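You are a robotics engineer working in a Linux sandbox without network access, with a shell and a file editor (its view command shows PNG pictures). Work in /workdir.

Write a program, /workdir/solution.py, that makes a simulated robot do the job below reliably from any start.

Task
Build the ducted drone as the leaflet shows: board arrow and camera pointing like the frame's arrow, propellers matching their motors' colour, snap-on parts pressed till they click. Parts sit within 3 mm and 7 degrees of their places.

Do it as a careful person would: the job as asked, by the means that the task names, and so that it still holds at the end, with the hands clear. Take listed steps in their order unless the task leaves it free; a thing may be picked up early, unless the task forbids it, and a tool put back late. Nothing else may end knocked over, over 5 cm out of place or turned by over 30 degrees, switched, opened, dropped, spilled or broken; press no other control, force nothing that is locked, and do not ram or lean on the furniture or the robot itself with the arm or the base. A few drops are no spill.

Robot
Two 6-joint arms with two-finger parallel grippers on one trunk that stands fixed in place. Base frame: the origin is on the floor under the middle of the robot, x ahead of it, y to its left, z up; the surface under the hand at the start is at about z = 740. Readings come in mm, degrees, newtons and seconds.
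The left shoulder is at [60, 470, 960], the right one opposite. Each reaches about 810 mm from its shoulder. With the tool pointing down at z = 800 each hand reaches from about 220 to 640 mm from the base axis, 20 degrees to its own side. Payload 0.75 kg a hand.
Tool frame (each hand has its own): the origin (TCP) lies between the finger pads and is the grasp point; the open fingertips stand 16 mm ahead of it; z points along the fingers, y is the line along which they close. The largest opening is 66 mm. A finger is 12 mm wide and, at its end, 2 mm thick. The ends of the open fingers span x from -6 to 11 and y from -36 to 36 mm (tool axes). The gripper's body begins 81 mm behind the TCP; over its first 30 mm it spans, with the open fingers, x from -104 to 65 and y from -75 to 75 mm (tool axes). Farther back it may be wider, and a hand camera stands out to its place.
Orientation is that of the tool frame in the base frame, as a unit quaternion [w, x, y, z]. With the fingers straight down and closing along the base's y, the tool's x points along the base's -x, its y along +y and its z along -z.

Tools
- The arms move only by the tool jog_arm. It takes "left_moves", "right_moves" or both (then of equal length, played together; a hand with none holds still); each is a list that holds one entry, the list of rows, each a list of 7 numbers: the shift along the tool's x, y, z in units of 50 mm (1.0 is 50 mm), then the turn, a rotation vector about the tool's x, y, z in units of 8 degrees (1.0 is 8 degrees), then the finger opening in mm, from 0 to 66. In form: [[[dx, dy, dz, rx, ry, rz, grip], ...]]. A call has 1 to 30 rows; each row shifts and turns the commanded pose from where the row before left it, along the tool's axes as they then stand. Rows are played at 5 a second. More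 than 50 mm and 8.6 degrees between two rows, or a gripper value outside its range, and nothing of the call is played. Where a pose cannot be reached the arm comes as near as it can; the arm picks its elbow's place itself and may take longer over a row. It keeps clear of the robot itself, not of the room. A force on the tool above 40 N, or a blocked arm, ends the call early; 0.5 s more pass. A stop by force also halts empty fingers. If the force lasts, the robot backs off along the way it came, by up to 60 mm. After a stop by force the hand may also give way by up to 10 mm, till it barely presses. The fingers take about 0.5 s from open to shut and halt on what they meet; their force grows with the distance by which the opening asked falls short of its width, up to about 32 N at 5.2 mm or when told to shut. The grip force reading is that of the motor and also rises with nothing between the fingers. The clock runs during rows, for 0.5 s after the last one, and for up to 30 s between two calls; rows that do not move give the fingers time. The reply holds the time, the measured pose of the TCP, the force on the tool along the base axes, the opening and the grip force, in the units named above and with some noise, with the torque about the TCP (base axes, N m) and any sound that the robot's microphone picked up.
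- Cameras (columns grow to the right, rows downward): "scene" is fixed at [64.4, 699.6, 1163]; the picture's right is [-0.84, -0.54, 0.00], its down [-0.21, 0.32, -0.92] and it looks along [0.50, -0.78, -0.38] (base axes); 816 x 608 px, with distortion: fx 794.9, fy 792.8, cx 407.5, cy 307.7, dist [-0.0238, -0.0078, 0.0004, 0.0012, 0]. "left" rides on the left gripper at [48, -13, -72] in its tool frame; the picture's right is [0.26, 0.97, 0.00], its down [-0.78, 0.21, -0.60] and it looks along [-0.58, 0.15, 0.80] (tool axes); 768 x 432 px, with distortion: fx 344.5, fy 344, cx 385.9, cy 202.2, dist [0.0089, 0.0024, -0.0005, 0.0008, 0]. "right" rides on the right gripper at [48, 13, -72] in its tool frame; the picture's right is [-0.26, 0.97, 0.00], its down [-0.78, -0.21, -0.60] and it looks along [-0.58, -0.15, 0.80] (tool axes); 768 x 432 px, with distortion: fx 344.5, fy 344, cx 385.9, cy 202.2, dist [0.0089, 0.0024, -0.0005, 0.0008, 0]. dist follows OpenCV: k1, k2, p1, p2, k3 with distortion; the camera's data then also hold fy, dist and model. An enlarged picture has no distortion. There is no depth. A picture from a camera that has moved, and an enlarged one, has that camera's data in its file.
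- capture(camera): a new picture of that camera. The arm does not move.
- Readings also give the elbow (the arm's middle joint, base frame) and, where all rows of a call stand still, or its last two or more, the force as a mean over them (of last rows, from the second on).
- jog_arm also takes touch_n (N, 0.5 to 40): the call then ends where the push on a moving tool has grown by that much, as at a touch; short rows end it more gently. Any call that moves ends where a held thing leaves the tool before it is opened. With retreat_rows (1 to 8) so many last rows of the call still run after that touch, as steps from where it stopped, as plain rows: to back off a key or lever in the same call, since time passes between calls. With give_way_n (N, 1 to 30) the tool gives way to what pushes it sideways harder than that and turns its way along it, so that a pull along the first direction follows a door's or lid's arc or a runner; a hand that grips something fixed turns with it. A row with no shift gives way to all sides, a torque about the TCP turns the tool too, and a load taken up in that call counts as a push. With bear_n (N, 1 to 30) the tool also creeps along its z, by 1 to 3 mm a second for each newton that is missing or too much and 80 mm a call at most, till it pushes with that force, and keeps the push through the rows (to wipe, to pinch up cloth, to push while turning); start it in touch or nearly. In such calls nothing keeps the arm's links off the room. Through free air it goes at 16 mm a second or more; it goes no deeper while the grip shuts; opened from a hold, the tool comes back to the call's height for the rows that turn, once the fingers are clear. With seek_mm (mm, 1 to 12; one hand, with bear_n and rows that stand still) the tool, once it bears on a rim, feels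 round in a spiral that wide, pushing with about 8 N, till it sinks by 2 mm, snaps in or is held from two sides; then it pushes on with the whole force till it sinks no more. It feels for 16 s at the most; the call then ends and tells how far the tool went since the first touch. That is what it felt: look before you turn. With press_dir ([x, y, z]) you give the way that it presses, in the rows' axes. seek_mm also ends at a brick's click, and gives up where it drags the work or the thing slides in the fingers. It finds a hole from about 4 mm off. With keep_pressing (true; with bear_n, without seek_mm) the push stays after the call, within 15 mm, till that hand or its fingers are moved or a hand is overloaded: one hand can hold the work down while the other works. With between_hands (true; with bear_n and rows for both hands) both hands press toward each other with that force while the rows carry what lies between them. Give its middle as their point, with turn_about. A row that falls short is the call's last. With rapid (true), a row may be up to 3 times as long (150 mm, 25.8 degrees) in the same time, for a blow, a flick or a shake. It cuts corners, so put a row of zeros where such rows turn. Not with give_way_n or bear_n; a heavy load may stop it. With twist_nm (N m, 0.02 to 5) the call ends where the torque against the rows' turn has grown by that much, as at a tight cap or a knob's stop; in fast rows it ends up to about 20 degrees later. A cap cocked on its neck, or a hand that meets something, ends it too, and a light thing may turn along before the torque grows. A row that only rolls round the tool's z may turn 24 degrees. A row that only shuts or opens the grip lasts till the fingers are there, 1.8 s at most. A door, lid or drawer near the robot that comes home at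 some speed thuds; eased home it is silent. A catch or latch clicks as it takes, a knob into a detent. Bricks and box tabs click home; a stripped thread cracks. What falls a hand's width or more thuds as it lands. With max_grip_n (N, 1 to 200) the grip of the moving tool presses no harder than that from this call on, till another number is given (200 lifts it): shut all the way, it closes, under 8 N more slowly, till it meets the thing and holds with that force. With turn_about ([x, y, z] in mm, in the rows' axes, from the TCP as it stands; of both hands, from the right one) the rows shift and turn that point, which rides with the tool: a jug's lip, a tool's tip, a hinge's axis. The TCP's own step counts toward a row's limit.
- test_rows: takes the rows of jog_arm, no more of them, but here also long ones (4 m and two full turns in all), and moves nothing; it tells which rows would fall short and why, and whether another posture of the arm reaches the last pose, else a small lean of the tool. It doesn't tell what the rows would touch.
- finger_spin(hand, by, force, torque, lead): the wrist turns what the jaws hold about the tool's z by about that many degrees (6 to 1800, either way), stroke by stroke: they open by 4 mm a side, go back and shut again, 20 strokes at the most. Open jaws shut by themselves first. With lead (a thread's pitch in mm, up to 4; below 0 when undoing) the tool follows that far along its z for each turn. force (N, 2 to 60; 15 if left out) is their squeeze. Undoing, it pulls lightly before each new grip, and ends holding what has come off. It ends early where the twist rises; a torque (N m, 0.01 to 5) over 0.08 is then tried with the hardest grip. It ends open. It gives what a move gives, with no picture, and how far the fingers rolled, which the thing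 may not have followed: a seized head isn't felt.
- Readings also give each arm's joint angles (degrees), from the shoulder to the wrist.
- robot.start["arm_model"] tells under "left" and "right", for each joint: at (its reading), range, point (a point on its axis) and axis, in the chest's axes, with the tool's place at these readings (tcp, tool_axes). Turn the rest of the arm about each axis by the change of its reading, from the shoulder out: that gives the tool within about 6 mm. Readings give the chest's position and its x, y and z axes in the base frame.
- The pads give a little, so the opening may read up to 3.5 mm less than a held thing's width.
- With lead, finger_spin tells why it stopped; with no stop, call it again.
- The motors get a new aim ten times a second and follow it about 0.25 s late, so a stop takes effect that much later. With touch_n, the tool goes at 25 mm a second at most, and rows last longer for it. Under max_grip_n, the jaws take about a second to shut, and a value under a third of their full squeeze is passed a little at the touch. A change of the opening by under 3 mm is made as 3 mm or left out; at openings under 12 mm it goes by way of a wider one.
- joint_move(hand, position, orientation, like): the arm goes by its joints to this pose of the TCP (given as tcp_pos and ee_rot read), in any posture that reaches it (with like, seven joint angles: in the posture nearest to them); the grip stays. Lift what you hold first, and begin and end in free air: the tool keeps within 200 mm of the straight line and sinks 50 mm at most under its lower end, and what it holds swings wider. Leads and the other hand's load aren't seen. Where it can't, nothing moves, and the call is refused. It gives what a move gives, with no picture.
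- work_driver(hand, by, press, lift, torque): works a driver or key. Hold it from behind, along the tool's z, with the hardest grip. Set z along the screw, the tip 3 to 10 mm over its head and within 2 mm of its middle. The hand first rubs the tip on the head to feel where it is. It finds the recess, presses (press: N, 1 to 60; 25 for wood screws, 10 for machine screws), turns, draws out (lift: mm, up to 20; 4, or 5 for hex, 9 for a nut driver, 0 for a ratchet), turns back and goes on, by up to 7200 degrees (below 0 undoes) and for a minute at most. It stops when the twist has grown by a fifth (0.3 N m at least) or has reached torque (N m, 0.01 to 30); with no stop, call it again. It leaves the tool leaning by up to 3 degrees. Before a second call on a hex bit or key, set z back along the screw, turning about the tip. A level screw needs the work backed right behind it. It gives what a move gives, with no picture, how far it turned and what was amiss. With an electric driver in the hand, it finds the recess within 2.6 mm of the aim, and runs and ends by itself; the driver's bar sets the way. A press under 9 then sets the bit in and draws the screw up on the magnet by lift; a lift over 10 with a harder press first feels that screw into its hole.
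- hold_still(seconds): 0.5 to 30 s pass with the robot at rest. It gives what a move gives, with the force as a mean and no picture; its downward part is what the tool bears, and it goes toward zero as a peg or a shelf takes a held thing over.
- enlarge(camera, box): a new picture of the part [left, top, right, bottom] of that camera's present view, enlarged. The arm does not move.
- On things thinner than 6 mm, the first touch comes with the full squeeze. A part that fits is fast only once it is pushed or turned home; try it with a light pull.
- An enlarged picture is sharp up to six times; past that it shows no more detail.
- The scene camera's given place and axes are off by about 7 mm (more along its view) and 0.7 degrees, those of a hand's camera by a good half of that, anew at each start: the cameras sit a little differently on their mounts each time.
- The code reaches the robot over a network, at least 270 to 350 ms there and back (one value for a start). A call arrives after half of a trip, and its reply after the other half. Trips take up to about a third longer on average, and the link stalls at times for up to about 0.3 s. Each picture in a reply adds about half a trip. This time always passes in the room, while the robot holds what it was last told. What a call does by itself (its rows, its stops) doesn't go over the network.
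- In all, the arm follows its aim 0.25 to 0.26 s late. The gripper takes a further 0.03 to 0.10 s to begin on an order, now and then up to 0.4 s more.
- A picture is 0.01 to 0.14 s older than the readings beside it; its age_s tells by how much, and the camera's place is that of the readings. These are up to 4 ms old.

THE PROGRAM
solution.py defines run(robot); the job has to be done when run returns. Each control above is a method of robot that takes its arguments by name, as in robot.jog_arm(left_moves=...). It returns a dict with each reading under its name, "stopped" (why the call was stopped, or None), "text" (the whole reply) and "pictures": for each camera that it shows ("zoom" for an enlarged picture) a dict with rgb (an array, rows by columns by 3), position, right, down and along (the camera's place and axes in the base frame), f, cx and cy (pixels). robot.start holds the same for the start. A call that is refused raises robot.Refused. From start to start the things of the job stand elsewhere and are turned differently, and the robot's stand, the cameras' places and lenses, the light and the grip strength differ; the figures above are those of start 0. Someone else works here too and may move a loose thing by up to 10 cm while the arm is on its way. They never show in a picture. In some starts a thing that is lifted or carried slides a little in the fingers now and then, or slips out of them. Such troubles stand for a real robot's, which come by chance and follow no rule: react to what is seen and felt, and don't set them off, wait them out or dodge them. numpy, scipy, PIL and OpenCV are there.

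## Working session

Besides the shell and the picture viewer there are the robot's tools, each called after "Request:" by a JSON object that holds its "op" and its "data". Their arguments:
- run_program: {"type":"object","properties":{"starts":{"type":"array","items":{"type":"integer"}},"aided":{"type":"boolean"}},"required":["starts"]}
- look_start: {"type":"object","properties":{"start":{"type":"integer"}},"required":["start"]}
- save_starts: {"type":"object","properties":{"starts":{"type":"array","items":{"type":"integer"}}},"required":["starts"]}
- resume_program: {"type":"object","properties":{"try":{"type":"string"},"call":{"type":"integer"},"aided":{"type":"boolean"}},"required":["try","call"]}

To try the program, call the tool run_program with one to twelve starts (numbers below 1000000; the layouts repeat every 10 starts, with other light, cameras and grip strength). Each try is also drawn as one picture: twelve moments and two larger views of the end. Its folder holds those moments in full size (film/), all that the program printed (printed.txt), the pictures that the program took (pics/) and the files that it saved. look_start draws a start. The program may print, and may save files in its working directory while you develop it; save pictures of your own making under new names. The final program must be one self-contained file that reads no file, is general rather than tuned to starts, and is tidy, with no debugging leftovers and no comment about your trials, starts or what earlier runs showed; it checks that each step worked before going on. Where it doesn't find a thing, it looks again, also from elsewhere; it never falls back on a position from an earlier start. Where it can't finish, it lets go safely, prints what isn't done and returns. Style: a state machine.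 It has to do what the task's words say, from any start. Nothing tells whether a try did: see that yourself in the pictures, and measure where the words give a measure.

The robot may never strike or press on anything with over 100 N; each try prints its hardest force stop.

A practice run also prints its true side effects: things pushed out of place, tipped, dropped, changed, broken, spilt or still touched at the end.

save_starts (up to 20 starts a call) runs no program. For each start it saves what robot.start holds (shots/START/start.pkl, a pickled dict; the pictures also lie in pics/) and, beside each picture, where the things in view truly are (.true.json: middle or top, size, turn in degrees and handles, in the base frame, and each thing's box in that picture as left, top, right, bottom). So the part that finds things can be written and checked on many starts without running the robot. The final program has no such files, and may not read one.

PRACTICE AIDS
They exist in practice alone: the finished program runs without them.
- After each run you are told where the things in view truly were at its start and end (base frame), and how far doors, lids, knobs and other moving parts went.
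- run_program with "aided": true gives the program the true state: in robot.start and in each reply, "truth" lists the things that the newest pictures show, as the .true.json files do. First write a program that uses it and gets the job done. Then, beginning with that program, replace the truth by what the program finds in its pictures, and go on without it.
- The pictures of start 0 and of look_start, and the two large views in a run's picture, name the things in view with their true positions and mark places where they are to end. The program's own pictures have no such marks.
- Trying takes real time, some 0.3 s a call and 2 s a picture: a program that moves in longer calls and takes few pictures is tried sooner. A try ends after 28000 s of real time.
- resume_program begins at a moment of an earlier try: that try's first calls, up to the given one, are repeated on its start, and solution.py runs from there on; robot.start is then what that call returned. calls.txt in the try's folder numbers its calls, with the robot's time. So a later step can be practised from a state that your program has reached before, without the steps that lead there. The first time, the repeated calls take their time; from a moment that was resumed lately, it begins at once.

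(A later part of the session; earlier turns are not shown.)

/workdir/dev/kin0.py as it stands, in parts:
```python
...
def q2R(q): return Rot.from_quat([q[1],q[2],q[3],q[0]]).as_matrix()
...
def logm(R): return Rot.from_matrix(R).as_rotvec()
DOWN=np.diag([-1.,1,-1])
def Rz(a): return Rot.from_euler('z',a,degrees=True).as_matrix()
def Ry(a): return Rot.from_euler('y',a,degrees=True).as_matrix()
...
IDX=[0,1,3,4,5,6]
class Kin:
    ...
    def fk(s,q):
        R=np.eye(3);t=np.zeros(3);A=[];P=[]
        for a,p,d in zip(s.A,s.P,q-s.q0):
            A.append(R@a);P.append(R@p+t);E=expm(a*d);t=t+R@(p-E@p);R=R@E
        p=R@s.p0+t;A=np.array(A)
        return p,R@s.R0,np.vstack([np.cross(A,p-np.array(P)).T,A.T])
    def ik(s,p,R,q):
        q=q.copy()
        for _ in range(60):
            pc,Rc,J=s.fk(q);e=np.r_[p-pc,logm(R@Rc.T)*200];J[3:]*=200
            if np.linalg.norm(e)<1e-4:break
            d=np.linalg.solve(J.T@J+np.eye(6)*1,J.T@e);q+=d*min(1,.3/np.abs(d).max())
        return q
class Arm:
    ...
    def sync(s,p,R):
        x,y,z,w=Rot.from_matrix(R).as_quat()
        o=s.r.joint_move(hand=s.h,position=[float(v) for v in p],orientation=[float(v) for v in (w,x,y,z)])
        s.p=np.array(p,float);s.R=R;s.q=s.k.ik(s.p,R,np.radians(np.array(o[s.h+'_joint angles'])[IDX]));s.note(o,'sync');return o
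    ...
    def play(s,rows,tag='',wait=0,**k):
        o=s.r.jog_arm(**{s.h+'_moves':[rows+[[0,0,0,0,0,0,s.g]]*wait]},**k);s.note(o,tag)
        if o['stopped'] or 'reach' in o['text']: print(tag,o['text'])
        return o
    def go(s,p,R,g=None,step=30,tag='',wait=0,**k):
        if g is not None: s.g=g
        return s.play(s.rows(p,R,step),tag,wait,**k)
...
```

```bash
cd /workdir; cat > dev/an1.py <<'E'
import sys;sys.path.insert(0,'dev')
from kin0 import *
np.set_printoptions(precision=2,suppress=True,linewidth=200)
log,st=pickle.load(open(sys.argv[1],'rb'))
K={h:Kin(st,h) for h in ('left','right')}
def meas(e):
    h=e['h'];o=e['o'];k=K[h];qr=np.radians(np.array(o[h+'_joint angles'])[IDX])
    p,R,J=k.fk(qr)
    r=np.r_[np.array(o[h+'_tcp_pos'])-p,logm(q2R(o[h+'_ee_rot'])@R.T)]
    W=np.r_[[1/.1]*3,[1/.001]*3]
    d=np.linalg.lstsq(np.vstack([J*W[:,None],np.eye(6)/.0005]),np.r_[r*W,np.zeros(6)],rcond=None)[0]
    J=J.copy();J[:3]/=1000
    return qr+d,J.T@np.r_[o[h+'_force'],o[h+'_moment']],r
if __name__=='__main__':
  for i,e in enumerate(log):
    q,t,r=meas(e)
    if e['tag'][:5]!='stair' or (e['h']=='right' and e['tag']=='stair0') or i%5==0: print(e['h'][0],e['tag'],np.degrees(e['q']),np.degrees(q-e['q']),t,np.round(np.linalg.norm(r[:3]),1))
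E
python3 dev/an1.py runs/003_start0/log.pkl
```

```text
r sync [ 37.17   8.49 111.11   0.03  60.43  37.11] [ 0.12  1.66 -0.24 -0.06  0.38  0.08] [ 0.07  0.45 -3.37  0.16 -2.18  0.04] 0.6
r go [42.57 36.41 76.41  0.03 67.21 42.51] [ 0.06  0.22  1.26 -0.11 -0.35  0.09] [-0.41  1.37  3.85 -0.05  2.24  0.01] 0.5
r hold [42.57 36.41 76.41  0.03 67.21 42.51] [ 0.06  0.33  0.97 -0.12 -0.25  0.19] [-0.42  0.79  3.57 -0.07  2.27  0.01] 0.6
r hold [42.57 36.41 76.41  0.03 67.21 42.51] [ 0.09  0.39  0.87 -0.14 -0.23  0.2 ] [-0.1   0.51  2.92  0.01  1.89 -0.01] 0.5
r stair0 [42.72 36.56 76.56  0.33 67.51 42.81] [-0.07  0.23  0.74 -0.13 -0.51 -0.1 ] [-0.46 -0.13  1.2  -0.26  0.81 -0.03] 0.5
r stair0 [42.87 36.71 76.71  0.63 67.81 43.11] [-0.18  0.16  0.61 -0.02 -0.49 -0.12] [-0.47 -1.46 -0.38 -0.3   0.24 -0.05] 0.3
r stair0 [43.02 36.86 76.86  0.93 68.11 43.41] [-0.09  0.36  0.46  0.09  0.1  -0.12] [-0.55  0.35  2.58 -0.26  1.83 -0.01] 0.5
r stair0 [43.17 37.01 77.01  1.23 68.41 43.71] [-0.08  0.26  0.29 -0.21 -0.21 -0.2 ] [-0.08 -1.49 -0.95  0.01 -0.12 -0.02] 0.3
r stair0 [43.32 37.16 77.16  1.53 68.71 44.01] [-0.24  0.14  0.67 -0.15 -0.39 -0.22] [-0.27 -1.6  -1.34 -0.24 -0.26 -0.04] 0.4
r stair0 [43.47 37.31 77.31  1.83 69.01 44.31] [-0.15  0.19  0.6  -0.02 -0.22 -0.22] [-0.42 -0.53  1.46 -0.08  1.19  0.04] 0.2
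r stair0 [43.62 37.46 77.46  2.13 69.31 44.61] [-0.18  0.32  0.45  0.07 -0.01 -0.14] [ 0.08 -0.14  2.26  0.09  1.63  0.01] 0.4
r stair0 [43.77 37.61 77.61  2.43 69.61 44.91] [-0.13  0.4   0.3  -0.26  0.2  -0.21] [-0.04  0.31  2.85 -0.14  1.86 -0.08] 0.7
r stair0 [43.92 37.76 77.76  2.73 69.91 45.21] [-0.22  0.25  0.44 -0.22 -0.21 -0.2 ] [-0.32 -1.6  -1.52 -0.28 -0.27 -0.08] 0.1
r stair0 [44.07 37.91 77.91  3.03 70.21 45.51] [-0.18  0.3   0.31 -0.13 -0.11 -0.31] [-0.47 -0.56  1.21 -0.21  1.   -0.01] 0.3
r stair0 [43.92 37.76 77.76  2.73 69.91 45.21] [-0.04  0.45  0.46  0.15  0.2  -0.01] [-0.17  1.13  3.87 -0.01  2.37  0.02] 0.4
r stair0 [43.77 37.61 77.61  2.43 69.61 44.91] [0.11 0.65 0.28 0.16 0.49 0.27] [0.1  0.44 3.04 0.13 2.37 0.03] 0.5
r stair0 [43.62 37.46 77.46  2.13 69.31 44.61] [0.26 0.81 0.43 0.06 0.19 0.29] [0.23 0.28 1.09 0.23 0.93 0.07] 0.4
r stair0 [43.47 37.31 77.31  1.83 69.01 44.31] [0.34 0.96 0.49 0.07 0.19 0.19] [-0.06  0.17  0.45  0.11  0.48  0.06] 0.3
r stair0 [43.32 37.16 77.16  1.53 68.71 44.01] [0.26 1.11 0.34 0.06 0.2  0.18] [ 0.14  0.13 -0.37 -0.07 -0.17 -0.  ] 0.4
r stair0 [43.17 37.01 77.01  1.23 68.41 43.71] [0.18 1.27 0.19 0.05 0.38 0.2 ] [ 0.29  0.76  1.01 -0.04  0.63 -0.01] 0.6
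r stair0 [43.02 36.86 76.86  0.93 68.11 43.41] [ 0.32  1.39  0.36 -0.02  0.28  0.48] [1.08 1.74 1.04 0.55 0.23 0.06] 0.8
r stair0 [42.87 36.71 76.71  0.63 67.81 43.11] [ 0.02  1.51  0.1   0.07  0.39 -0.11] [-0.17  1.68  1.41  0.06  0.41  0.03] 0.3
r stair0 [42.72 36.56 76.56  0.33 67.51 42.81] [0.19 1.67 0.23 0.04 0.46 0.28] [0.13 1.93 0.98 0.16 0.08 0.02] 0.3
r stair0 [42.57 36.41 76.41  0.03 67.21 42.51] [ 0.33  1.75  0.4  -0.14  0.01  0.28] [ 0.63  0.88 -2.27  0.3  -2.07  0.06] 0.4
r stair0 [42.42 36.26 76.26 -0.27 66.91 42.21] [0.05 1.87 0.55 0.16 0.37 0.18] [ 0.15  2.32  0.69  0.04 -0.5   0.  ] 0.5
r stair0 [42.27 36.11 76.11 -0.57 66.61 41.91] [0.19 1.99 0.31 0.07 0.3  0.2 ] [-0.11  0.67 -2.72 -0.03 -2.32  0.01] 0.5
r stair0 [42.12 35.96 75.96 -0.87 66.31 41.61] [ 0.31  2.06  0.47 -0.01  0.3   0.19] [ 0.5   0.66 -2.66  0.35 -2.15  0.06] 0.6
r stair0 [41.97 35.81 75.81 -1.17 66.01 41.31] [ 0.07  1.97  0.61  0.28 -0.19  0.17] [-0.1   0.67 -2.94 -0.01 -2.38  0.03] 0.5
r stair0 [41.82 35.66 75.66 -1.47 65.71 41.01] [0.16 2.07 0.74 0.27 0.08 0.1 ] [ 0.09  2.69  0.57  0.18 -0.54  0.06] 0.4
r stair0 [41.67 35.51 75.51 -1.77 65.41 40.71] [ 0.15  2.13  0.8   0.16  0.08 -0.11] [ 0.51  3.51  0.92  0.36 -0.66  0.06] 0.5
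r stair0 [41.52 35.36 75.36 -2.07 65.11 40.41] [ 0.11  2.13  0.66 -0.02  0.21  0.09] [ 0.27  2.9   0.8   0.1  -0.51  0.02] 0.4
r stair0 [41.37 35.21 75.21 -2.37 64.81 40.11] [0.15 2.18 0.6  0.28 0.19 0.2 ] [ 0.41  1.97 -0.67  0.19 -1.18  0.04] 0.3
r stair0 [41.22 35.06 75.06 -2.67 64.51 39.81] [0.15 2.2  0.61 0.25 0.18 0.09] [-0.04  2.94  0.65  0.19 -0.6   0.1 ] 0.6
r stair0 [41.07 34.91 74.91 -2.97 64.21 39.51] [ 0.16  2.18  0.36  0.18  0.26 -0.  ] [ 0.38  1.25 -2.2   0.24 -2.05  0.05] 0.6
r stair0 [41.22 35.06 75.06 -2.67 64.51 39.81] [ 0.02  1.93  0.23 -0.    0.19 -0.1 ] [ 0.54  1.39 -1.03 -0.03 -1.59 -0.1 ] 0.5
r stair0 [41.37 35.21 75.21 -2.37 64.81 40.11] [-0.15  1.7   0.29 -0.04  0.17 -0.02] [-0.09  1.26 -2.04 -0.16 -2.05 -0.01] 0.2
r stair0 [41.52 35.36 75.36 -2.07 65.11 40.41] [-0.13  1.54  0.16 -0.23 -0.09 -0.29] [ 0.06  0.21 -2.59 -0.16 -2.28 -0.05] 0.2
r stair0 [41.67 35.51 75.51 -1.77 65.41 40.71] [ 0.03  1.38  0.36 -0.31 -0.23 -0.02] [-0.29 -0.19 -2.96 -0.28 -2.36 -0.08] 0.4
r stair0 [41.82 35.66 75.66 -1.47 65.71 41.01] [-0.01  1.21  0.23 -0.21  0.11  0.2 ] [-0.23  1.    1.13 -0.22  0.29 -0.04] 0.4
r stair0 [41.97 35.81 75.81 -1.17 66.01 41.31] [-0.07  1.08  0.09 -0.33 -0.21 -0.09] [-0.29 -0.74 -1.9  -0.22 -1.16 -0.06] 0.1
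r stair0 [42.12 35.96 75.96 -0.87 66.31 41.61] [-0.1   0.91  0.36 -0.03 -0.39  0.08] [-0.29 -1.19 -1.85 -0.25 -1.06 -0.05] 0.4
r stair0 [42.27 36.11 76.11 -0.57 66.61 41.91] [-0.16  0.78  0.75 -0.02 -0.64 -0.21] [-0.4  -0.55 -1.84 -0.28 -1.28 -0.05] 0.5
r stair0 [42.42 36.26 76.26 -0.27 66.91 42.21] [-0.25  0.63  0.64 -0.04 -0.4  -0.21] [-0.26 -1.14 -1.52 -0.26 -0.72 -0.08] 0.3
r stair0 [42.57 36.41 76.41  0.03 67.21 42.51] [-0.16  0.45  0.51 -0.04 -0.2  -0.22] [ 0.04  0.19  1.63 -0.13  0.98 -0.05] 0.4
r go [ 17.23   4.72 128.21   0.01  47.11  17.18] [ 0.56  1.27 -0.23 -0.01  0.47  0.43] [ 0.18  0.35 -3.07 -0.06 -1.84 -0.08] 0.2
r hold [ 17.23   4.72 128.21   0.01  47.11  17.18] [ 0.55  1.19 -0.09 -0.02  0.39  0.43] [ 0.02  0.43 -2.84 -0.14 -1.72 -0.05] 0.3
r hold [ 17.23   4.72 128.21   0.01  47.11  17.18] [ 0.55  1.09 -0.01 -0.    0.38  0.43] [ 0.32  0.58 -2.09  0.03 -1.36 -0.07] 0.2
r stair1 [ 17.83   5.32 128.81   1.21  48.31  18.38] [-0.03  0.46  0.   -0.2  -0.01 -0.18] [-0.42 -0.21 -0.45 -0.23 -0.42 -0.02] 0.2
r stair1 [ 18.58   6.07 129.56   2.71  49.81  19.88] [-0.09  0.06 -0.05 -0.21 -0.22  0.03] [-0.09 -1.34 -1.34  0.08 -0.43  0.03] 0.3
r stair1 [ 18.13   5.62 129.11   1.81  48.91  18.98] [ 0.07  0.58  0.31  0.1   0.21 -0.26] [0.11 1.   1.76 0.12 0.4  0.05] 0.3
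r stair1 [ 17.38   4.87 128.36   0.31  47.41  17.48] [ 0.21  0.95  0.53 -0.1  -0.11  0.34] [ 0.04  0.92 -1.7   0.17 -1.34  0.08] 0.1
r stair1 [ 16.63   4.12 127.61  -1.19  45.91  15.98] [0.33 1.15 0.69 0.08 0.21 0.43] [-0.01  1.91  0.75  0.2  -0.11  0.1 ] 0.3
r stair1 [ 15.88   3.37 126.86  -2.69  44.41  14.48] [0.17 1.2  0.74 0.18 0.11 0.03] [ 0.11  1.8   0.09  0.21 -0.39  0.09] 0.4
r stair1 [ 16.33   3.82 127.31  -1.79  45.31  15.38] [-0.12  0.39  0.28 -0.   -0.12 -0.07] [-0.32  0.21 -0.24 -0.25 -0.46 -0.06] 0.2
r stair1 [ 17.08   4.57 128.06  -0.29  46.81  16.88] [ 0.21  0.43 -0.01 -0.24 -0.04  0.42] [-0.28 -0.78  0.51  0.02  0.39  0.07] 0.6
r go [40.27 38.85 75.83 -6.6  40.91 14.28] [ 0.23  0.03  1.35 -0.32 -0.21  0.9 ] [-0.06  0.22  3.37  0.23  2.06  0.11] 0.4
r hold [40.27 38.85 75.83 -6.6  40.91 14.28] [ 0.24  0.19  1.03 -0.37 -0.08  0.84] [-0.57  0.69  3.48  0.15  2.06  0.12] 1.0
r hold [40.27 38.85 75.83 -6.6  40.91 14.28] [ 0.25  0.26  0.89 -0.4   0.01  0.82] [-0.25 -0.14  2.2   0.16  1.41  0.08] 0.4
r stair2 [40.42 39.   75.98 -6.3  41.21 14.58] [ 0.1   0.27  0.71 -0.19 -0.1   0.43] [-0.19  0.    2.58 -0.06  1.62 -0.07] 0.5
r stair2 [41.17 39.75 76.73 -4.8  42.71 16.08] [-0.14  0.51 -0.04 -0.03  0.2   0.01] [-0.43 -1.26 -0.19 -0.26  0.1  -0.12] 1.0
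r stair2 [41.62 40.2  77.18 -3.9  43.61 16.98] [ 0.06  0.47  0.33  0.19  0.21 -0.17] [0.03 0.27 2.93 0.16 1.82 0.05] 0.4
r stair2 [40.87 39.45 76.43 -5.4  42.11 15.48] [0.13 1.22 0.66 0.3  0.1  0.32] [ 0.23  0.51 -0.6   0.22 -0.45  0.13] 0.4
r stair2 [40.12 38.7  75.68 -6.9  40.61 13.98] [0.27 1.81 0.92 0.08 0.28 0.31] [ 0.27  2.64 -0.21  0.2  -0.77  0.09] 0.3
r stair2 [39.37 37.95 74.93 -8.4  39.11 12.48] [0.43 2.07 0.69 0.11 0.3  0.33] [ 0.61  2.39 -0.85  0.24 -1.11  0.09] 0.4
r stair2 [38.92 37.5  74.48 -9.3  38.21 11.58] [ 0.07  1.74  0.72 -0.29 -0.22  0.52] [ 0.38  0.8  -3.56  0.05 -2.46  0.07] 0.5
r stair2 [39.67 38.25 75.23 -7.8  39.71 13.08] [-0.03  0.89  0.25 -0.39  0.37  0.32] [-0.39 -0.03 -0.84 -0.16 -0.69 -0.04] 0.5
r  [ 35.3   -7.98 120.65   0.03  67.37  35.24] [ 0.56  0.8   0.02 -0.25  0.21  0.17] [ 0.29 -0.26 -3.38  0.01 -2.3  -0.06] 0.5
l sync [ 37.18   8.49 111.11   0.03  60.43  37.11] [ 0.35  1.39  0.01 -0.24  0.09  0.38] [-0.09  0.36 -3.25  0.07 -2.15  0.06] 0.3
l go [42.58 36.41 76.4   0.03 67.22 42.51] [ 0.22 -0.11  1.51 -0.14 -0.51  0.08] [ 0.41  1.4   4.2  -0.    2.53 -0.08] 0.1
l hold [42.58 36.41 76.4   0.03 67.22 42.51] [ 0.23  0.07  1.2  -0.12 -0.32  0.1 ] [ 0.52  1.54  4.08  0.02  2.36 -0.07] 0.2
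l hold [42.58 36.41 76.4   0.03 67.22 42.51] [ 0.24  0.11  1.11 -0.11 -0.32  0.1 ] [ 0.17  0.15  2.46 -0.04  1.71 -0.04] 0.4
l stair0 [42.73 36.56 76.55  0.33 67.52 42.81] [ 0.12  0.04  0.94 -0.33 -0.32  0.27] [-0.03 -0.01  1.5  -0.19  1.13 -0.08] 0.5
l stair0 [43.48 37.31 77.3   1.83 69.02 44.31] [-0.15  0.5   0.43 -0.12  0.12 -0.01] [-0.16  0.7   3.36 -0.    2.15  0.04] 0.6
l stair0 [43.93 37.76 77.75  2.73 69.92 45.21] [-0.    0.4   0.43  0.08 -0.02  0.08] [-0.03 -1.3  -1.83  0.19 -0.67  0.06] 0.5
l stair0 [43.18 37.01 77.    1.23 68.42 43.71] [ 0.19  1.15  0.77  0.15 -0.03 -0.02] [ 0.32  0.53 -0.92  0.27 -0.77  0.07] 0.7
l stair0 [42.43 36.26 76.25 -0.27 66.92 42.21] [ 0.24  1.74  1.05  0.16 -0.01  0.5 ] [ 0.37  1.97 -0.28  0.31 -0.94  0.08] 0.3
l stair0 [41.68 35.51 75.5  -1.77 65.42 40.71] [0.18 1.91 0.87 0.27 0.16 0.19] [ 0.07  2.23 -0.43  0.16 -1.1   0.07] 0.5
l stair0 [41.23 35.06 75.05 -2.67 64.52 39.81] [ 0.01  1.71  0.46 -0.21  0.1   0.1 ] [-0.31  1.77  0.22 -0.18 -0.65 -0.04] 0.6
l stair0 [41.98 35.81 75.8  -1.17 66.02 41.31] [-0.1   0.91  0.2  -0.24 -0.14 -0.11] [ 0.09 -1.01 -1.71 -0.12 -0.99 -0.06] 0.4
l  [ 35.31  -7.98 120.66   0.02  67.36  35.24] [ 0.07  1.3   0.05  0.09 -0.39  0.08] [ 0.   -0.22 -2.69  0.12 -1.87  0.08] 0.2
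```

```bash
cd /workdir; cat dev/kin0.py - > solution.py <<'E'
def run(robot):
    log=[];rng=np.random.default_rng(0)
    A=Arm(robot,'right',log)
    o=A.sync([350,-250,900],DOWN)
    p0=np.array([430,-150,850.]);A.go(p0,DOWN)
    def qrows(qs):
        rows=[]
        for q in qs:
            p,R,_=A.k.fk(q);rows+=A.rows(p,R,step=49)
        return rows
    d=np.radians([1.2,-2.5,-1.5,2,2,2])
    for name in 'ABCFDEGH':
        for i in range(14):
            p=p0+rng.uniform(-3,3,3);q=A.k.ik(p,DOWN,A.q)
            if name=='A': qs=[A.k.ik(p+[0,0,z],DOWN,q) for z in (25,25,25,17,8,0)]
            if name=='B': qs=[q+d*f for f in (1,1,1,.66,.33,0)]
            if name=='C': qs=[q+d*f for f in (1,1,1,.75,.55,.4,.3,.22,.15,.1,.06,.03,0)]
            if name=='F': qs=[q+d*f for f in (1,1,1,0)]
            if name=='D': qs=[q+d*.7*(-1)**j*(1-j/16) for j in range(17)]
            if name=='E': qs=[q+d*.7*(-1)**(j//2)*(1-(j//2)/12) for j in range(25)]
            if name=='G': qs=[q+d*f for f in [1,1,1]+list(np.linspace(.7,0,20))]
            if name=='H': qs=[q+d*.4*(-1)**j*(1-j/24) for j in range(25)]
            A.play(qrows(qs),tag=name,wait=2)
    for ax in range(3):
        A.go(p0,DOWN)
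        for k in range(1,25):
            A.go(p0+np.eye(3)[ax]*k*.4,DOWN,tag=f'fine{ax}',wait=0)
    pickle.dump((log,{k:v for k,v in robot.start.items() if k!='pictures'}),open('log.pkl','wb'))
E
cat > dev/an2.py <<'E'
import sys;sys.path.insert(0,'dev')
from an1 import *
for tag in dict.fromkeys(e['tag'] for e in log):
    L=[e for e in log if e['tag']==tag]
    if len(L)<5: continue
    dp=np.array([np.array(e['o'][e['h']+'_tcp_pos'])-e['p'] for e in L]);dq=np.degrees([meas(e)[0]-e['q'] for e in L])
    if tag[:4]=='fine':
        print(tag);print(np.array([np.array(e['o'][e['h']+'_tcp_pos'])-L[0]['p'] for e in L]).T)
    else: print(tag,dp[1:].mean(0),dp[1:].std(0),dq[1:].mean(0),dq[1:].std(0),round((L[-1]['o']['t']-L[0]['o']['t'])/(len(L)-1),1))
E
```

```text
(no output)
```

Request:
{"op": "run_program", "data": {"starts": [0]}}

```text
start 0: the program ran to its end; ended at 551 s after 189 calls; force stops 0; side effects: none; picture: runs/004_start0/film.png
truly, at the start (base frame, mm): ducted drone frame middle [528.0, -92.0, 756.0], turned -90.0 degrees; flight board middle [426.0, -342.0, 746.0], turned -57.0 degrees; propeller duct middle [377.0, 72.0, 753.0], turned -97.0 degrees; propeller duct middle [385.0, -189.0, 753.0], turned -73.0 degrees; propeller duct middle [618.0, -285.0, 753.0], turned -90.0 degrees; propeller duct middle [545.0, 60.0, 753.0], turned -61.0 degrees; push-on propeller middle [428.0, 254.0, 748.0], turned -90.0 degrees; push-on propeller middle [579.0, 239.0, 748.0], turned -93.0 degrees; push-on propeller middle [636.0, 209.0, 748.0], turned -112.0 degrees; push-on propeller middle [521.0, 200.0, 748.0], turned -127.0 degrees; camera canopy middle [683.0, -406.0, 754.0], turned -90.0 degrees; clip-in battery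 middle [515.0, -414.0, 749.0], turned -4.0 degrees; video antenna middle [708.0, 199.0, 762.0], turned -86.0 degrees; thumb nut middle [450.0, 337.0, 746.0], turned -90.0 degrees; thumb nut middle [508.0, 337.0, 746.0], turned -90.0 degrees; spacer middle [450.0, 387.0, 752.0], turned -90.0 degrees
truly, at the end (base frame, mm): ducted drone frame middle [528.0, -92.0, 756.0], turned -90.0 degrees; flight board middle [426.0, -342.0, 746.0], turned -57.0 degrees; propeller duct middle [377.0, 72.0, 753.0], turned -97.0 degrees; propeller duct middle [385.0, -189.0, 753.0], turned -73.0 degrees; propeller duct middle [618.0, -285.0, 753.0], turned -90.0 degrees; propeller duct middle [545.0, 60.0, 753.0], turned -61.0 degrees; push-on propeller middle [428.0, 254.0, 748.0], turned -90.0 degrees; push-on propeller middle [579.0, 239.0, 748.0], turned -93.0 degrees; push-on propeller middle [636.0, 209.0, 748.0], turned -112.0 degrees; push-on propeller middle [521.0, 200.0, 748.0], turned -127.0 degrees; camera canopy middle [683.0, -406.0, 754.0], turned -90.0 degrees; clip-in battery middle [515.0, -414.0, 749.0], turned -4.0 degrees; video antenna middle [708.0, 199.0, 762.0], turned -86.0 degrees; thumb nut middle [450.0, 337.0, 746.0], turned -90.0 degrees; thumb nut middle [508.0, 337.0, 746.0], turned -90.0 degrees; spacer middle [450.0, 387.0, 752.0], turned -90.0 degrees
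```

```bash
cd /workdir; python3 dev/an2.py $(ls -d runs/*|tail -1)/log.pkl
```

```text
A [-0.99 -1.58 -3.06] [0.74 0.88 0.89] [-0.03  0.35  0.02 -0.08  0.28  0.04] [0.12 0.13 0.22 0.05 0.19 0.17] 2.4
B [-2.85  0.28 -3.46] [1.08 0.9  0.79] [0.19 0.35 0.11 0.15 0.19 0.26] [0.15 0.07 0.22 0.1  0.2  0.17] 2.4
C [-2.59 -0.47 -4.42] [0.61 0.52 1.11] [0.15 0.39 0.23 0.02 0.04 0.09] [0.06 0.18 0.25 0.17 0.25 0.18] 3.8
F [-1.77 -0.08 -3.73] [1.48 1.06 1.55] [ 0.17  0.49 -0.1  -0.11  0.28  0.35] [0.16 0.24 0.44 0.08 0.34 0.21] 2.0
D [ -3.47  -3.54 -12.32] [0.88 1.15 1.6 ] [ 0.01  1.15  0.54 -0.16 -0.15  0.01] [0.1  0.09 0.24 0.1  0.18 0.2 ] 4.6
E [ -2.61  -4.41 -12.67] [0.57 0.58 1.66] [-0.16  1.21  0.52 -0.09 -0.17 -0.17] [0.08 0.26 0.2  0.05 0.21 0.12] 6.2
G [-0.93  1.05 -4.83] [0.7  1.43 1.47] [ 0.09  0.8  -0.43  0.2   0.25 -0.28] [0.09 0.23 0.44 0.17 0.3  0.16] 5.8
H [ -1.59   0.31 -10.13] [0.68 0.91 1.94] [ 0.13  1.8  -1.1   0.06  1.05 -0.48] [0.08 0.18 0.26 0.08 0.2  0.2 ] 6.2
fine0
[[-3.  -1.3 -1.3 -1.2 -0.7 -0.5 -0.4  0.   0.2  1.   1.7  1.8  2.6  3.5  3.6  3.7  3.7  3.9  4.   3.9  5.   5.1  5.9  6.7]
 [ 0.1  1.9  1.9  1.9  2.   2.1  2.1  2.5  2.5  1.8  2.7  2.7  2.   2.7  2.7  2.7  2.7  2.7  2.8  2.5  3.5  3.6  4.1  3.8]
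 [-8.3 -4.1 -4.  -4.  -3.4 -3.1 -3.3 -3.9 -3.9 -3.9 -3.6 -3.6 -3.8 -4.4 -4.3 -4.3 -4.8 -4.8 -4.7 -4.3 -4.1 -4.1 -3.6 -4.1]]
fine1
[[ -0.4  -1.5  -1.6  -1.6  -2.2  -2.4  -2.6  -2.8  -2.9  -2.8  -2.7  -2.8  -2.2  -2.1  -2.5  -1.5  -1.4  -0.8  -0.7  -0.7  -0.6  -1.1  -1.   -0.9]
 [ -0.1   0.1   0.4   0.6   1.6   2.    1.8   2.3   2.9   3.2   3.2   4.    4.9   5.    5.4   6.3   6.4   7.5   7.6   7.7   7.9   8.7   8.8   8.9]
 [-13.  -13.5 -13.3 -13.1 -13.2 -13.  -12.7 -12.5 -12.3 -12.  -11.8 -11.5  -9.8  -9.7  -9.5  -7.8  -7.7  -6.9  -6.7  -6.6  -6.5  -6.3  -6.2  -6.1]]
fine2
[[ -2.9  -2.9  -2.9  -2.9  -3.   -2.9  -2.9  -3.4  -3.3  -3.3  -3.3  -3.3  -3.2  -3.6  -3.5  -3.7  -3.8  -3.6  -3.4  -3.3  -3.3  -3.1  -3.1  -3.1]
 [  2.4   2.3   2.3   2.2   2.1   1.9   1.9   1.5   1.5   1.5   1.4   1.4   1.    0.7   0.7   0.7   0.5   0.8   0.9   0.9   0.8   1.    1.    0.9]
 [-13.5 -13.5 -13.3 -13.2 -13.1 -12.9 -12.7 -12.8 -12.5 -12.1 -11.9 -11.7 -11.4 -11.2 -10.9 -10.4 -10.1  -9.2  -8.8  -8.3  -7.9  -7.8  -7.5  -6.9]]
```

```bash
cd /workdir; cat dev/kin0.py - > solution.py <<'E'
def proj(c,P):
    d=np.array(P,float)-c['position'];z=d@c['along']
    return np.array([c['cx']+c['f']*(d@c['right'])/z,c['cy']+c['f']*(d@c['down'])/z]),z
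def zoom(robot,cam,c,P,rad):
    u,z=proj(c,P);H,W=c['rgb'].shape[:2];h=max(rad*c['f']/z,H/12);w=h*W/H
    h=min(h,H/2);w=min(w,W/2)
    x=np.clip(u[0],w,W-w);y=np.clip(u[1],h,H-h)
    return robot.enlarge(camera=cam,box=[int(x-w),int(y-h),int(x+w),int(y+h)])['pictures']['zoom']
def run(robot):
    log=[];pics={}
    T=robot.start['truth'];sc=robot.start['pictures']['scene']
    def th(n,i=0): return np.array([t['centre'] for t in T if n in t['name']][i])
    for n,i in (('board',0),('canopy',0),('battery',0),('duct',0),('push-on',0),('push-on',3),('antenna',0),('frame',0)):
        pics[f'sc_{n}{i}']=zoom(robot,'scene',sc,th(n,i),30)
    A=Arm(robot,'right',log);L=Arm(robot,'left',log)
    A.sync([350,-250,900],DOWN);L.sync([350,250,900],DOWN)
    def view(A,name,P,yaw,tilt,dist,rad,off=0):
        R=Rz(yaw)@Ry(-tilt)@DOWN
        sg=1 if A.h=='right' else -1
        loc=np.array([48,13*sg,-72])+dist*np.array([-.58+off,-.15*sg,.8])/np.linalg.norm([-.58+off,-.15,.8])
        p=P-R@loc; p[2]+=4
        A.go([*A.p[:2],860],A.R);A.go([*p[:2],860],R);A.go(p,R,wait=2)
        c=robot.capture(camera=A.h)['pictures'][A.h];pics[name]=c
        pics[name+'_z']=zoom(robot,A.h,c,P,rad)
    view(A,'board_a',th('board'),0,-15,150,35,.2)
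    view(A,'board_b',th('board'),-60,15,165,35)
    view(A,'batt_a',th('battery'),0,0,160,38)
    view(A,'batt_b',th('battery'),170,0,160,38)
    view(A,'can_a',th('canopy'),0,10,190,45)
    view(A,'can_b',th('canopy'),-60,10,190,45)
    view(A,'duct_a',th('duct',1),0,-15,170,55,.2)
    view(A,'frame_a',th('frame'),0,0,190,45)
    view(A,'frame_b',th('frame'),60,15,190,45)
    view(A,'frame_c',th('frame')+[-54,-58,0],30,20,170,30)
    A.go([*A.p[:2],860],A.R);A.go([350,-300,900],DOWN)
    view(L,'prop_a',th('push-on',0),0,-15,150,38,.2)
    view(L,'prop_b',th('push-on',0),-80,15,165,38)
    view(L,'prop_c',th('push-on',3),-20,15,165,38)
    view(L,'ant_a',th('antenna'),-20,25,220,38)
    pickle.dump(pics,open('pics.pkl','wb'))
E
cat > dev/pk2m.py <<'E'
import sys,pickle,re
from PIL import Image, ImageDraw
P=pickle.load(open(sys.argv[1],'rb'));out,cols,w,pat=sys.argv[2],int(sys.argv[3]),int(sys.argv[4]),sys.argv[5]
ks=[k for k in P if re.search(pat,k)]
ims=[Image.fromarray(P[k]['rgb']) for k in ks]
ims=[im.resize((w,int(im.height*w/im.width)),Image.LANCZOS) for im in ims]
h=max(i.height for i in ims);rows=(len(ims)+cols-1)//cols
W=Image.new('RGB',(w*cols,h*rows))
for i,(im,f) in enumerate(zip(ims,ks)):
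    W.paste(im,((i%cols)*w,(i//cols)*h));ImageDraw.Draw(W).text(((i%cols)*w+3,(i//cols)*h+3),f,fill=(255,255,0))
W.save(out)
E
```

```text
(no output)
```

Request:
{"op": "run_program", "data": {"starts": [0], "aided": true}}

```text
start 0: the program ran to its end; ended at 102 s after 82 calls; force stops 0; side effects: none; picture: runs/005_start0/film.png
truly, at the start (base frame, mm): ducted drone frame middle [528.0, -92.0, 756.0], turned -90.0 degrees; flight board middle [426.0, -342.0, 746.0], turned -57.0 degrees; propeller duct middle [377.0, 72.0, 753.0], turned -97.0 degrees; propeller duct middle [385.0, -189.0, 753.0], turned -73.0 degrees; propeller duct middle [618.0, -285.0, 753.0], turned -90.0 degrees; propeller duct middle [545.0, 60.0, 753.0], turned -61.0 degrees; push-on propeller middle [428.0, 254.0, 748.0], turned -90.0 degrees; push-on propeller middle [579.0, 239.0, 748.0], turned -93.0 degrees; push-on propeller middle [636.0, 209.0, 748.0], turned -112.0 degrees; push-on propeller middle [521.0, 200.0, 748.0], turned -127.0 degrees; camera canopy middle [683.0, -406.0, 754.0], turned -90.0 degrees; clip-in battery middle [515.0, -414.0, 749.0], turned -4.0 degrees; video antenna middle [708.0, 199.0, 762.0], turned -86.0 degrees; thumb nut middle [450.0, 337.0, 746.0], turned -90.0 degrees; thumb nut middle [508.0, 337.0, 746.0], turned -90.0 degrees; spacer middle [450.0, 387.0, 752.0], turned -90.0 degrees
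truly, at the end (base frame, mm): ducted drone frame middle [528.0, -92.0, 756.0], turned -90.0 degrees; flight board middle [426.0, -342.0, 746.0], turned -57.0 degrees; propeller duct middle [377.0, 72.0, 753.0], turned -97.0 degrees; propeller duct middle [385.0, -189.0, 753.0], turned -73.0 degrees; propeller duct middle [618.0, -285.0, 753.0], turned -90.0 degrees; propeller duct middle [545.0, 60.0, 753.0], turned -61.0 degrees; push-on propeller middle [428.0, 254.0, 748.0], turned -90.0 degrees; push-on propeller middle [579.0, 239.0, 748.0], turned -93.0 degrees; push-on propeller middle [636.0, 209.0, 748.0], turned -112.0 degrees; push-on propeller middle [521.0, 200.0, 748.0], turned -127.0 degrees; camera canopy middle [683.0, -406.0, 754.0], turned -90.0 degrees; clip-in battery middle [515.0, -414.0, 749.0], turned -4.0 degrees; video antenna middle [708.0, 199.0, 762.0], turned -86.0 degrees; thumb nut middle [566.0, 337.0, 746.0], turned -90.0 degrees; thumb nut middle [624.0, 337.0, 746.0], turned -90.0 degrees; thumb nut middle [508.0, 337.0, 746.0], turned -90.0 degrees
orce: 0.1
left_joint angles: [37.3, 9.4, 0.0, 111.5, -0.2, 60.5, 37.3]
left_elbow: [145.9, 405.1, 1246.0]
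right_tcp_pos: [651.5, -337.7, 849.0]
right_ee_rot: [0.068, 0.475, 0.876, -0.046]
right_force: [-13.9, -4.0, 1.5]
right_moment: [0.2, -0.2, 0.07]
right_grip_width: 65.9
right_grasp_force: 0.1
right_joint angles: [15.6, 67.1, 0.0, 18.3, -9.1, 92.6, 71.9]
right_elbow: [348.0, -390.1, 1022.1]
right hand out of reach, approached as far as the arm can: row 8 (row 8: joint 2 at its end (1 is at the shoulder); short by 4.0 mm and 3.0 degrees)
right joints allow a turn about the tool's z of: [100.0, -240.0]
chest position: [-0.1, 0.1, 960.0]
chest axes: [[1.0, 0.0, 0.0], [0.0, 1.0, 0.0], [0.0, 0.0, 1.0]]
 t: 51.0
left_tcp_pos: [347.1, 251.5, 893.2]
left_ee_rot: [-0.008, 0.001, 1.0, 0.008]
left_force: [1.8, -1.2, -1.5]
left_moment: [0.01, 0.02, 0.05]
left_grip_width: 65.9
left_grasp_force: 0.0
left_joint angles: [37.3, 9.4, 0.0, 111.5, -0.2, 60.4, 37.3]
left_elbow: [144.9, 405.1, 1245.9]
right_tcp_pos: [653.7, -337.1, 840.3]
right_ee_rot: [0.068, 0.478, 0.874, -0.044]
right_force: [-9.9, -3.2, 1.3]
right_moment: [0.22, -0.25, 0.02]
right_grip_width: 65.9
right_grasp_force: 0.1
right_joint angles: [15.6, 69.2, 0.0, 15.7, -9.1, 93.0, 72.3]
right_elbow: [350.0, -388.9, 1011.1]
right hand out of reach, approached as far as the arm can: row 2 (row 2: joint 2 at its end (1 is at the shoulder); short by 11.0 mm and 0.0 degrees)
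right joints allow a turn about the tool's z of: [100.0, -240.0]
chest position: [-0.1, 0.1, 960.0]
chest axes: [[1.0, 0.0, 0.0], [0.0, 1.0, 0.0], [0.0, 0.0, 1.0]]
 t: 54.6
left_tcp_pos: [347.2, 251.5, 893.3]
left_ee_rot: [-0.007, 0.001, 1.0, 0.008]
left_force: [2.1, -1.0, -1.2]
left_moment: [0.02, 0.0, 0.02]
left_grip_width: 65.9
left_grasp_force: 0.0
left_joint angles: [37.3, 9.3, 0.0, 111.5, -0.2, 60.4, 37.3]
left_elbow: [144.9, 405.1, 1245.9]
right_tcp_pos: [408.3, -13.7, 838.9]
right_ee_rot: [-0.091, 0.081, 0.992, -0.021]
right_force: [-3.7, -5.0, 1.7]
right_moment: [0.13, -0.26, -0.06]
right_grip_width: 65.9
right_grasp_force: 0.2
right_joint angles: [50.2, 70.5, 0.0, 13.6, 7.5, 103.7, 60.7]
right_elbow: [254.0, -238.0, 1004.0]
right hand out of reach, approached as far as the arm can: row 14 (row 14: joint 2 at its end (1 is at the shoulder); short by 15.0 mm and 2.0 degrees)
right joints allow a turn about the tool's z of: [110.0, -230.0]
chest position: [-0.1, 0.1, 960.0]
chest axes: [[1.0, 0.0, 0.0], [0.0, 1.0, 0.0], [0.0, 0.0, 1.0]]
```

```bash
cd /workdir; D=$(ls -d runs/*|tail -1); python3 dev/pk2m.py $D/pics.pkl /tmp/a.png 2 768 '(board|batt|can|duct)_._z'; python3 dev/pk2m.py $D/pics.pkl /tmp/b.png 2 768 '(frame|prop|ant)_._z';python3 dev/pk2m.py $D/pics.pkl /tmp/c.png 3 540 'sc_'
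```

```text
(no output)
```

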